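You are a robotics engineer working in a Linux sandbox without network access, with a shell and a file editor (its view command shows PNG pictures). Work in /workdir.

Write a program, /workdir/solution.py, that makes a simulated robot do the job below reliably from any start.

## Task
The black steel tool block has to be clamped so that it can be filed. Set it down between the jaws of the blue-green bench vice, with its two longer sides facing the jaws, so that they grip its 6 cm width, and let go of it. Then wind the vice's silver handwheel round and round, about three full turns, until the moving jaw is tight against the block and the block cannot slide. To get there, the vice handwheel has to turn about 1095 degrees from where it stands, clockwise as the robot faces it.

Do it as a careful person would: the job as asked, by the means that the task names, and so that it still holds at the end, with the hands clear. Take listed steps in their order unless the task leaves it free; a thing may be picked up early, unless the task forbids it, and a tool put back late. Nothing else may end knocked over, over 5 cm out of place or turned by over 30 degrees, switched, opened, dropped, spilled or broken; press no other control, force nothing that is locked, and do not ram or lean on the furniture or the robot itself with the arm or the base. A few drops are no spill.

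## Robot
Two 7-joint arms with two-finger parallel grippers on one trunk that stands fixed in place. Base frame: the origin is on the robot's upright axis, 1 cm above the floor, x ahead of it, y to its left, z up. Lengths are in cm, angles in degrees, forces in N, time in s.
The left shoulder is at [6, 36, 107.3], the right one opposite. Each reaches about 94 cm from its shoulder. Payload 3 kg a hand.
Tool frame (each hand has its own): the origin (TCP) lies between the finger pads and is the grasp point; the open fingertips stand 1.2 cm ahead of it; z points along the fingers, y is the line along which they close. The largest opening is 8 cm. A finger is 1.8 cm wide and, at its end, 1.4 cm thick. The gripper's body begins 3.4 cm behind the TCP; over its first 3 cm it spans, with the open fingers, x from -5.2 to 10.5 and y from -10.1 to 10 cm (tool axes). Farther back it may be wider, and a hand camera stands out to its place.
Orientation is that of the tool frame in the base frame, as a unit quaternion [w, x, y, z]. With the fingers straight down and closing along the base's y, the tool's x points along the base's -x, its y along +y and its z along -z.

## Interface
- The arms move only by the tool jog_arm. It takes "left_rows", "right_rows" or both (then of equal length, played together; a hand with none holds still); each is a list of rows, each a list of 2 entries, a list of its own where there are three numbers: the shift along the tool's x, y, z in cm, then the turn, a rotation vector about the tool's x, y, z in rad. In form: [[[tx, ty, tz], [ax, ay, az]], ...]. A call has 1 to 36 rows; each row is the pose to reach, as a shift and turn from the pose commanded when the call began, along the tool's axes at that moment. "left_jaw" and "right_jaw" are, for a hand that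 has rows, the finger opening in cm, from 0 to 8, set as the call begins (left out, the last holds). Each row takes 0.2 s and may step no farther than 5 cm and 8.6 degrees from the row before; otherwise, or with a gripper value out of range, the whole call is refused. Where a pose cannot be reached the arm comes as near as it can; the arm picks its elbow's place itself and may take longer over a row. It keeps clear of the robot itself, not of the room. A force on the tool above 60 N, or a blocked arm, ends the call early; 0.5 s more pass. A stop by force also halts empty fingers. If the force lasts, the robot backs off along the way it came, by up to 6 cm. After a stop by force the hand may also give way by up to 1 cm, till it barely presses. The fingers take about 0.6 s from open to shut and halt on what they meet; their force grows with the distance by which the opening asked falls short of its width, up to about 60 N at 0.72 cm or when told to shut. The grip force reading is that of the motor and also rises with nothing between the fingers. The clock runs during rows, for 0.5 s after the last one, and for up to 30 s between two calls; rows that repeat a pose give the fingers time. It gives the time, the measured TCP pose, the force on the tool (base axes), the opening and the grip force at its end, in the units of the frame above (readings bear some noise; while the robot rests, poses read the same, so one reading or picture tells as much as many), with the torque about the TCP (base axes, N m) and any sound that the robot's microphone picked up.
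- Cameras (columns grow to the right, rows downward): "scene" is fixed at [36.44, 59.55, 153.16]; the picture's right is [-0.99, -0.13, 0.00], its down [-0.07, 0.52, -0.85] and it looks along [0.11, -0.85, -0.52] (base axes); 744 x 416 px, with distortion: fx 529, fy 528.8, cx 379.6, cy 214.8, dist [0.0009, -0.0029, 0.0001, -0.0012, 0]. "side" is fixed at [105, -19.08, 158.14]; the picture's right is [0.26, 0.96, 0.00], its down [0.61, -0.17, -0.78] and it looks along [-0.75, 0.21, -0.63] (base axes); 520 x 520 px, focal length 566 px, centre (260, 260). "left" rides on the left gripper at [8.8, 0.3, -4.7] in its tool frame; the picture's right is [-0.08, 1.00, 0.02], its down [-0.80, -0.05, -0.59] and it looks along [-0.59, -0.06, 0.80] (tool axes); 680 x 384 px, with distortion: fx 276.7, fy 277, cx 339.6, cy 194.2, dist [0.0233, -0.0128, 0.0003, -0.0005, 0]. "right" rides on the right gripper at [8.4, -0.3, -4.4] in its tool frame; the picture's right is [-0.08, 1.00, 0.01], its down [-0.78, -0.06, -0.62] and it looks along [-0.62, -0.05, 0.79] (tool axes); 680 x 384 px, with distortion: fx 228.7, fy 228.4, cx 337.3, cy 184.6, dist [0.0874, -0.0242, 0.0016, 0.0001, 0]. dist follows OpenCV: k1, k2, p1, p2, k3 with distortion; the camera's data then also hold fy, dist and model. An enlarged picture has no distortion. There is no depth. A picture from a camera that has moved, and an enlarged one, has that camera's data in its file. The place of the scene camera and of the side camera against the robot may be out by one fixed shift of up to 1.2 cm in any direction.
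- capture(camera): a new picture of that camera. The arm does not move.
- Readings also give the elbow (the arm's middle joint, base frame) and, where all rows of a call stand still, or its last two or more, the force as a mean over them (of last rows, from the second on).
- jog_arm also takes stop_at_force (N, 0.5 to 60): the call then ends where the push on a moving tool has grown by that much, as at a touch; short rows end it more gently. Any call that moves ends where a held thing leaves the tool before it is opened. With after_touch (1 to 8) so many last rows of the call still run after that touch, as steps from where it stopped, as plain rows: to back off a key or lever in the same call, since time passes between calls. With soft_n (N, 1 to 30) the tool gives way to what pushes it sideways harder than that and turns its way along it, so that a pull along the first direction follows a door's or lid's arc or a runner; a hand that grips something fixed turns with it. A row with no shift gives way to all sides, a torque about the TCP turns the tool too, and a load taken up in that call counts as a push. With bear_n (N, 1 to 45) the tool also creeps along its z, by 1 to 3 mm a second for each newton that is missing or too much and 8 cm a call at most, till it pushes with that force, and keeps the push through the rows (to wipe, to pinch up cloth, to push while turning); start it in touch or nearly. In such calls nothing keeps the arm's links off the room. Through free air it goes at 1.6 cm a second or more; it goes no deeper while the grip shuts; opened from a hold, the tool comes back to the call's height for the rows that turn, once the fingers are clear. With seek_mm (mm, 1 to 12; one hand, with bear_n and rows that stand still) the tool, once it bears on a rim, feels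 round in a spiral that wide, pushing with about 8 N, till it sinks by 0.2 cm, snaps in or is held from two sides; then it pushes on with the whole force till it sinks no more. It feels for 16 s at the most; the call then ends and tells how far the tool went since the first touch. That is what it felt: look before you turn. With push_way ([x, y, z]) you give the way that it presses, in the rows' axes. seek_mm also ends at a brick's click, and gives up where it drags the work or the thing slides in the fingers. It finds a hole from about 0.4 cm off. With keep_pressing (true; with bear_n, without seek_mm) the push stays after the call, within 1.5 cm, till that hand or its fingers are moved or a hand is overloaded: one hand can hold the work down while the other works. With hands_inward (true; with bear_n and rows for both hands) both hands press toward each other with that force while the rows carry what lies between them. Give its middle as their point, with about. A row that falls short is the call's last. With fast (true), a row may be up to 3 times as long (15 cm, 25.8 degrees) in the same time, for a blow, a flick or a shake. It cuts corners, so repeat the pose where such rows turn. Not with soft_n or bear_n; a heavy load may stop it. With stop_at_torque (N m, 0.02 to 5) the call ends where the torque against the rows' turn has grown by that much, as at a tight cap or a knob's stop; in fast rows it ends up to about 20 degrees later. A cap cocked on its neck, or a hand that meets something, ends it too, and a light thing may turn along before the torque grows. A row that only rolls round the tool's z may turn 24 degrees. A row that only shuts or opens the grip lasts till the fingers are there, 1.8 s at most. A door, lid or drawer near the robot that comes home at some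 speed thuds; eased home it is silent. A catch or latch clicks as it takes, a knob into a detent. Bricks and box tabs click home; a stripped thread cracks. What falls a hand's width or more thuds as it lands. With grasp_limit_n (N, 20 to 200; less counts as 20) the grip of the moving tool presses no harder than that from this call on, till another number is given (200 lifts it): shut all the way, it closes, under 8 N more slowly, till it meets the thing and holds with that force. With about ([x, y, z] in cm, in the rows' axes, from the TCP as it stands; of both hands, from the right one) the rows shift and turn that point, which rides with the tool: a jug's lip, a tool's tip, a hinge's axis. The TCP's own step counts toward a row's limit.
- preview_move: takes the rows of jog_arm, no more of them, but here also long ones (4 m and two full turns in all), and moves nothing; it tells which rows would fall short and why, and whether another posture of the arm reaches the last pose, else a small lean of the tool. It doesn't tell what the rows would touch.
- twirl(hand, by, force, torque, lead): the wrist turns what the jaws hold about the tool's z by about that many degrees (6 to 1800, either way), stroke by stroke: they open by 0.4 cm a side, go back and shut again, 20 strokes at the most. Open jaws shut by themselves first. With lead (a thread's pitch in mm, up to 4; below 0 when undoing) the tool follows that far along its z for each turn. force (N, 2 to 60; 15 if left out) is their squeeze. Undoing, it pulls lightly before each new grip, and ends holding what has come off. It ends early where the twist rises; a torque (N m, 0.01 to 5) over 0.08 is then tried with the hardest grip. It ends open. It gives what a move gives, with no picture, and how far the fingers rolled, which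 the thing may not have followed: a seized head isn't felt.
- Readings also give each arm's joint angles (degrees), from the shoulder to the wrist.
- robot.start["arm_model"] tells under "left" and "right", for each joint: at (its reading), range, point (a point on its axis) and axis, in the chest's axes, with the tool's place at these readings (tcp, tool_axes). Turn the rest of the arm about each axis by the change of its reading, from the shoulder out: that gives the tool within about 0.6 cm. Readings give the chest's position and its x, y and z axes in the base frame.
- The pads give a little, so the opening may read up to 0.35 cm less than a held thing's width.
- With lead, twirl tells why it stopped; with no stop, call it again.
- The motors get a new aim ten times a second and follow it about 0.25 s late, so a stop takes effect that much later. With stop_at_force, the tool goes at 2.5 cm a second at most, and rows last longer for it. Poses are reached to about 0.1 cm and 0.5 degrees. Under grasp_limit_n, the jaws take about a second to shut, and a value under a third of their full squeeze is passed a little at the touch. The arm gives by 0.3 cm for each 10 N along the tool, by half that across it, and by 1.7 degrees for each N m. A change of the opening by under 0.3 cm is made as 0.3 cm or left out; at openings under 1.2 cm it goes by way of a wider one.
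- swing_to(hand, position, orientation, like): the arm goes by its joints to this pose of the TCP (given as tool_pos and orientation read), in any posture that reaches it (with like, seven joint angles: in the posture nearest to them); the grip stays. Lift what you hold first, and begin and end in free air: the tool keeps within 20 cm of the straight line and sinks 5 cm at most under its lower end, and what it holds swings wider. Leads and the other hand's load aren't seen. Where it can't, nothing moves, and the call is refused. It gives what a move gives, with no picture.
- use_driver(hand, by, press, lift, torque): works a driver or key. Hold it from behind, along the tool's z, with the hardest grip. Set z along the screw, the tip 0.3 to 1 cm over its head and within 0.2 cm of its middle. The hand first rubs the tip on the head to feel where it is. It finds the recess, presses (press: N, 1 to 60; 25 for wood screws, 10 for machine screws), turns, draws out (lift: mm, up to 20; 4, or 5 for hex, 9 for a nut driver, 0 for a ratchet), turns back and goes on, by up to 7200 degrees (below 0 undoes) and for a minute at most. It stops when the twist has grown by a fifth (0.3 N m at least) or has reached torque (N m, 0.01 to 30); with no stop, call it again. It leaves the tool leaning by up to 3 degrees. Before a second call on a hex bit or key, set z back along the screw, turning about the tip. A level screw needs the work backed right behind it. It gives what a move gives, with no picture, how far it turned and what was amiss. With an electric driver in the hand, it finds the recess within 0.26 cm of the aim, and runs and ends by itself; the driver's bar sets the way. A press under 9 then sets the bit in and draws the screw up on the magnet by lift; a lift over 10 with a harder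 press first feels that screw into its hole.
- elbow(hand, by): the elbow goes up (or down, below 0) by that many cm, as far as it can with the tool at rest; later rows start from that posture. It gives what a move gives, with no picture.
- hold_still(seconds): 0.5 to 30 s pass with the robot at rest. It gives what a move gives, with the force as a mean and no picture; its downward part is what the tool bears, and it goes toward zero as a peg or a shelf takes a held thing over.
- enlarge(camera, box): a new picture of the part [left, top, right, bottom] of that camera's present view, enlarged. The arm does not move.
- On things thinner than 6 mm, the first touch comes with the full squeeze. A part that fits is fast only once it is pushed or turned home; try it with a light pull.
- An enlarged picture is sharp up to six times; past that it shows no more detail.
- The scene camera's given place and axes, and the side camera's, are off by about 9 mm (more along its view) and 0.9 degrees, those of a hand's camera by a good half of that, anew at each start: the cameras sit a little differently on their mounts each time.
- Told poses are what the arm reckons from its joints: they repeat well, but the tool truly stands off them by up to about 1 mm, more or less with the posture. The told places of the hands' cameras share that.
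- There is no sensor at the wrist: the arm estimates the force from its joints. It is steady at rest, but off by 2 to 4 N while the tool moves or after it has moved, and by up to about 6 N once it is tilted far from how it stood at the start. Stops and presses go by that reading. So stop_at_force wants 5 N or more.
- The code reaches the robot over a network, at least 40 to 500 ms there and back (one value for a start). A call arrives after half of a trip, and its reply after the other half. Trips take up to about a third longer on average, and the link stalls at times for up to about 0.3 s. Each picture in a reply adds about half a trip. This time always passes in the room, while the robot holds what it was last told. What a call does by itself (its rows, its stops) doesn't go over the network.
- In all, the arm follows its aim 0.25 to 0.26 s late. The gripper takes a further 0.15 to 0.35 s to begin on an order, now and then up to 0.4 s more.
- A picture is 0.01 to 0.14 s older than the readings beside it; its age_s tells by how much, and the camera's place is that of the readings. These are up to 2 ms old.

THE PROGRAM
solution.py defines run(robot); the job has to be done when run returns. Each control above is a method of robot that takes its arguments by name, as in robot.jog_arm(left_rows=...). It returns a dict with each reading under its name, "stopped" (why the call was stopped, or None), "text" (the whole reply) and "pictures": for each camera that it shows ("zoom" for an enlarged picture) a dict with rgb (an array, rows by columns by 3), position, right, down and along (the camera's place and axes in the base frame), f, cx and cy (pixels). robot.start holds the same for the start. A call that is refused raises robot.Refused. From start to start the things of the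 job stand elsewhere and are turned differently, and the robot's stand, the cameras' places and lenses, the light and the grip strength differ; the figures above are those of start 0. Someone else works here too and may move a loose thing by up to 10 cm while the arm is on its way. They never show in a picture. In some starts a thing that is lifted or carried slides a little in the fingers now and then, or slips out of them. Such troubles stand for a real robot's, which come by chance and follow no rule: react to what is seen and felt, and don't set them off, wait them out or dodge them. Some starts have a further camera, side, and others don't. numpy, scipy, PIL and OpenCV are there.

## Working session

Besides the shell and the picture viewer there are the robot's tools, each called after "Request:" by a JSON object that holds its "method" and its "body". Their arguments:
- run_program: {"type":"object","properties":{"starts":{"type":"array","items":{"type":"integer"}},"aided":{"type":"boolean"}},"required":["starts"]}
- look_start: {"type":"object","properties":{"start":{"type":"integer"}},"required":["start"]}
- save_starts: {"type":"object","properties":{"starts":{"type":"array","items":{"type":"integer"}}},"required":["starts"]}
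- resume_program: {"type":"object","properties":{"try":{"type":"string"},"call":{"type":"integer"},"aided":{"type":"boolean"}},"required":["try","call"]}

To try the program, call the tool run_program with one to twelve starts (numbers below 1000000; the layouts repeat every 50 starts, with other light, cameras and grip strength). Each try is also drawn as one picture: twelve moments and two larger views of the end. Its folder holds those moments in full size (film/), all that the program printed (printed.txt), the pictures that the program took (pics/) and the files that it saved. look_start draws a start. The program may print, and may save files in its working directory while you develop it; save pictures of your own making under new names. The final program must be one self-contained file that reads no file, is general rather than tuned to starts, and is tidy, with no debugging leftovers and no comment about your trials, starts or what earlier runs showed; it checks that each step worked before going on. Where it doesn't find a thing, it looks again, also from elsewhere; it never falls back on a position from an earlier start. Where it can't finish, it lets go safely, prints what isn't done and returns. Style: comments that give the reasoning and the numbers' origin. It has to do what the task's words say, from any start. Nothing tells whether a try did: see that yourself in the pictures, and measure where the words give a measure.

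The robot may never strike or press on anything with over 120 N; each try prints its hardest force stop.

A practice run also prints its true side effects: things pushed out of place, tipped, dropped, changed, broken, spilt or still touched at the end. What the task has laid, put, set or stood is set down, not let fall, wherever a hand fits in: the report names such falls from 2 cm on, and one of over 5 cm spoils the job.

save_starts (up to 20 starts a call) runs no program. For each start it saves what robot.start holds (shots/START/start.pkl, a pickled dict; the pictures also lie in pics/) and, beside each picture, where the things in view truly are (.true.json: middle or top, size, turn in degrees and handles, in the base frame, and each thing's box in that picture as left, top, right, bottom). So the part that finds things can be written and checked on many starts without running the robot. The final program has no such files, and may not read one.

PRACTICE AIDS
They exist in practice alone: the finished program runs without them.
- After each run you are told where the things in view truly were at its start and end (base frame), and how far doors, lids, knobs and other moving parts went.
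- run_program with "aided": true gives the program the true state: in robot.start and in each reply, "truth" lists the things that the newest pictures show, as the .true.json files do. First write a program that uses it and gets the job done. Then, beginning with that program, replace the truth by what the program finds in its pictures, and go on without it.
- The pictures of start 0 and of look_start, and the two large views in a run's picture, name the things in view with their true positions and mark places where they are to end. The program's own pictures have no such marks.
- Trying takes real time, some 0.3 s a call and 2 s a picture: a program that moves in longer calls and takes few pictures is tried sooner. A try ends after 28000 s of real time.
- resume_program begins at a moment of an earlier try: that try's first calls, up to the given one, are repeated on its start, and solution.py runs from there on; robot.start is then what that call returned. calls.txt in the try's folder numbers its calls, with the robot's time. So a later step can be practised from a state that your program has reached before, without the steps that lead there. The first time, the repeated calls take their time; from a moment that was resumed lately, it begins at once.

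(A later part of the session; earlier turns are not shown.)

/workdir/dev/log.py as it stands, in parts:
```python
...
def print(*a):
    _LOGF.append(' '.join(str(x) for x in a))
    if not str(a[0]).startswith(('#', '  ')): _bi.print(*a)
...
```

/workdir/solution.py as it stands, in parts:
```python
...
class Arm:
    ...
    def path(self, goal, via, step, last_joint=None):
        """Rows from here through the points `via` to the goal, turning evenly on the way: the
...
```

```bash
cd /workdir && md5sum solution.py runs/058_start2046/solution.py && cp solution.py dev/final_058.py && grep -cE "pickle|truth|open\(" solution.py; python3 - <<'EOF'
from PIL import Image, ImageDraw
import glob,os,re
S=[1101,1205,1313,1419,1525,1633,1735,1843,1944,2046]
items=[]
for s in S:
    fs=sorted(glob.glob(f'runs/058_start{s}/pics/*.png')); items.append((s,fs[-1]))
for s in (1419,1843,1944,2046):
    fs=sorted(glob.glob(f'runs/058_start{s}/pics/*.png'))
    for i,f in enumerate(fs):
        if f.endswith('scene.png') and '/000_' not in f:
            hand=fs[i-1].rsplit('_',1)[1]
            items+= [(s,fs[i-1]),(s,next(g for g in fs[i:] if g.endswith(hand)))]
sheet=Image.new('RGB',(340*5,192*4))
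for i,(s,f) in enumerate(items[:20]):
    im=Image.open(f).convert('RGB').resize((340,192))
    ImageDraw.Draw(im).text((4,4),f'{s} {os.path.basename(f)}',fill=(255,255,0))
    sheet.paste(im,(340*(i%5),192*(i//5)))
sheet.save('/tmp/ends058.png')
for s in (1843,2046):
    print(s,' '.join(l.split()[0]+l.split()[3][0] for l in open(f'runs/058_start{s}/calls.txt').readlines()[11:46]))
EOF
```

```text
59d216465a9f5cdcd47752be650dd2f8  solution.py
59d216465a9f5cdcd47752be650dd2f8  runs/058_start2046/solution.py
0
1843 12p 13j 14c 15j 16c 17j 18c 19j 20j 21j 22j 23c 24c 25c 26c 27p 28j 29c 30j 31c 32j 33c 34j 35j 36p 37j 38p 39p 40j 41c 42j 43j 44j 45j 46j
2046 12p 13j 14c 15j 16c 17j 18j 19c 20c 21c 22c 23p 24j 25c 26j 27c 28j 29c 30j 31j 32j 33j 34c 35c 36c 37c 38p 39j 40c 41j 42c 43j 44c 45j 46j
```

View /tmp/ends058.png

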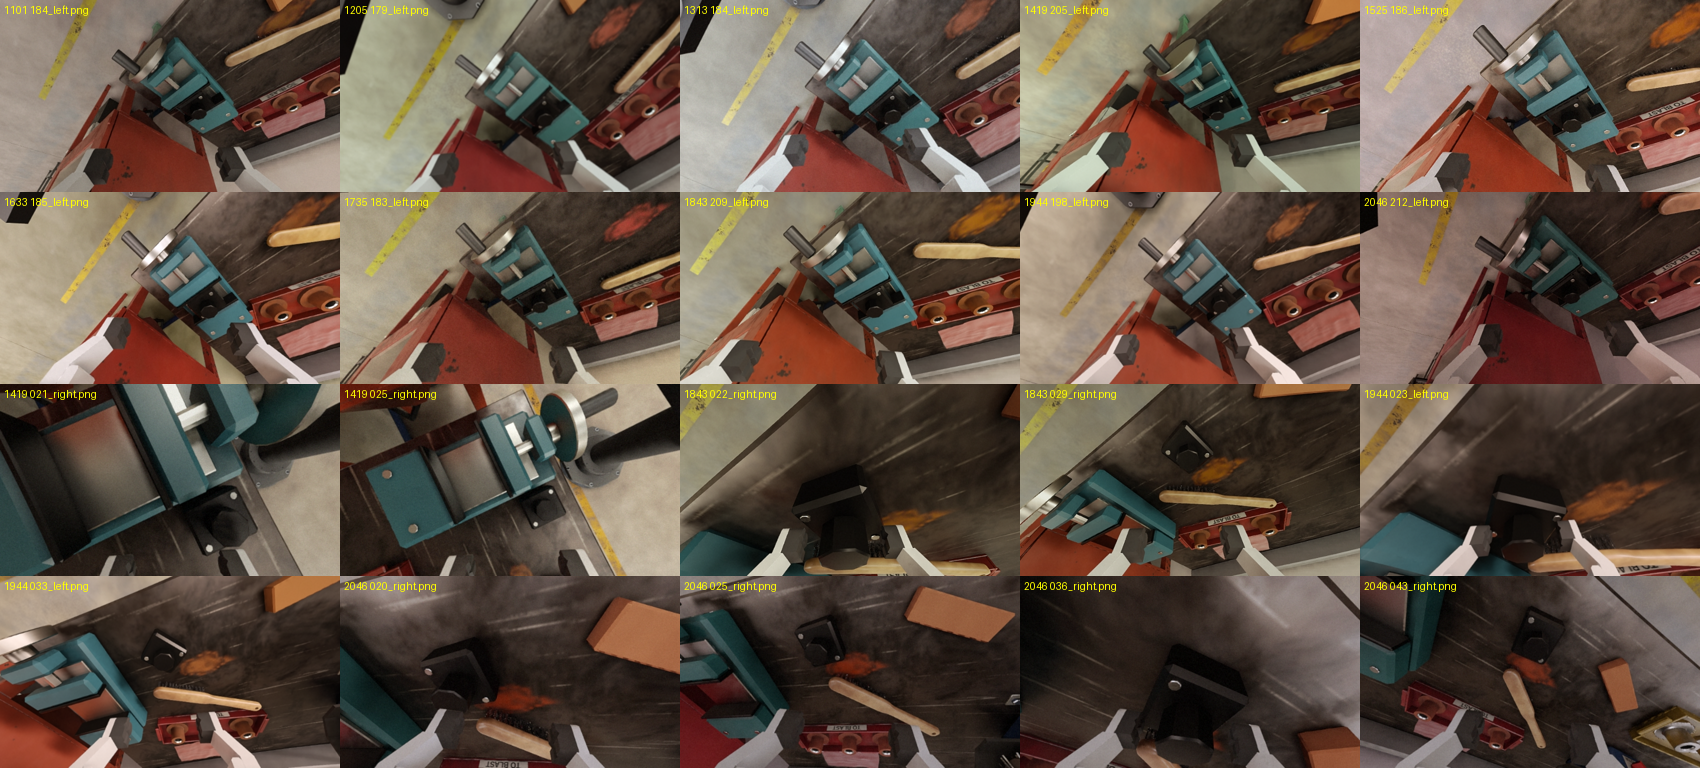

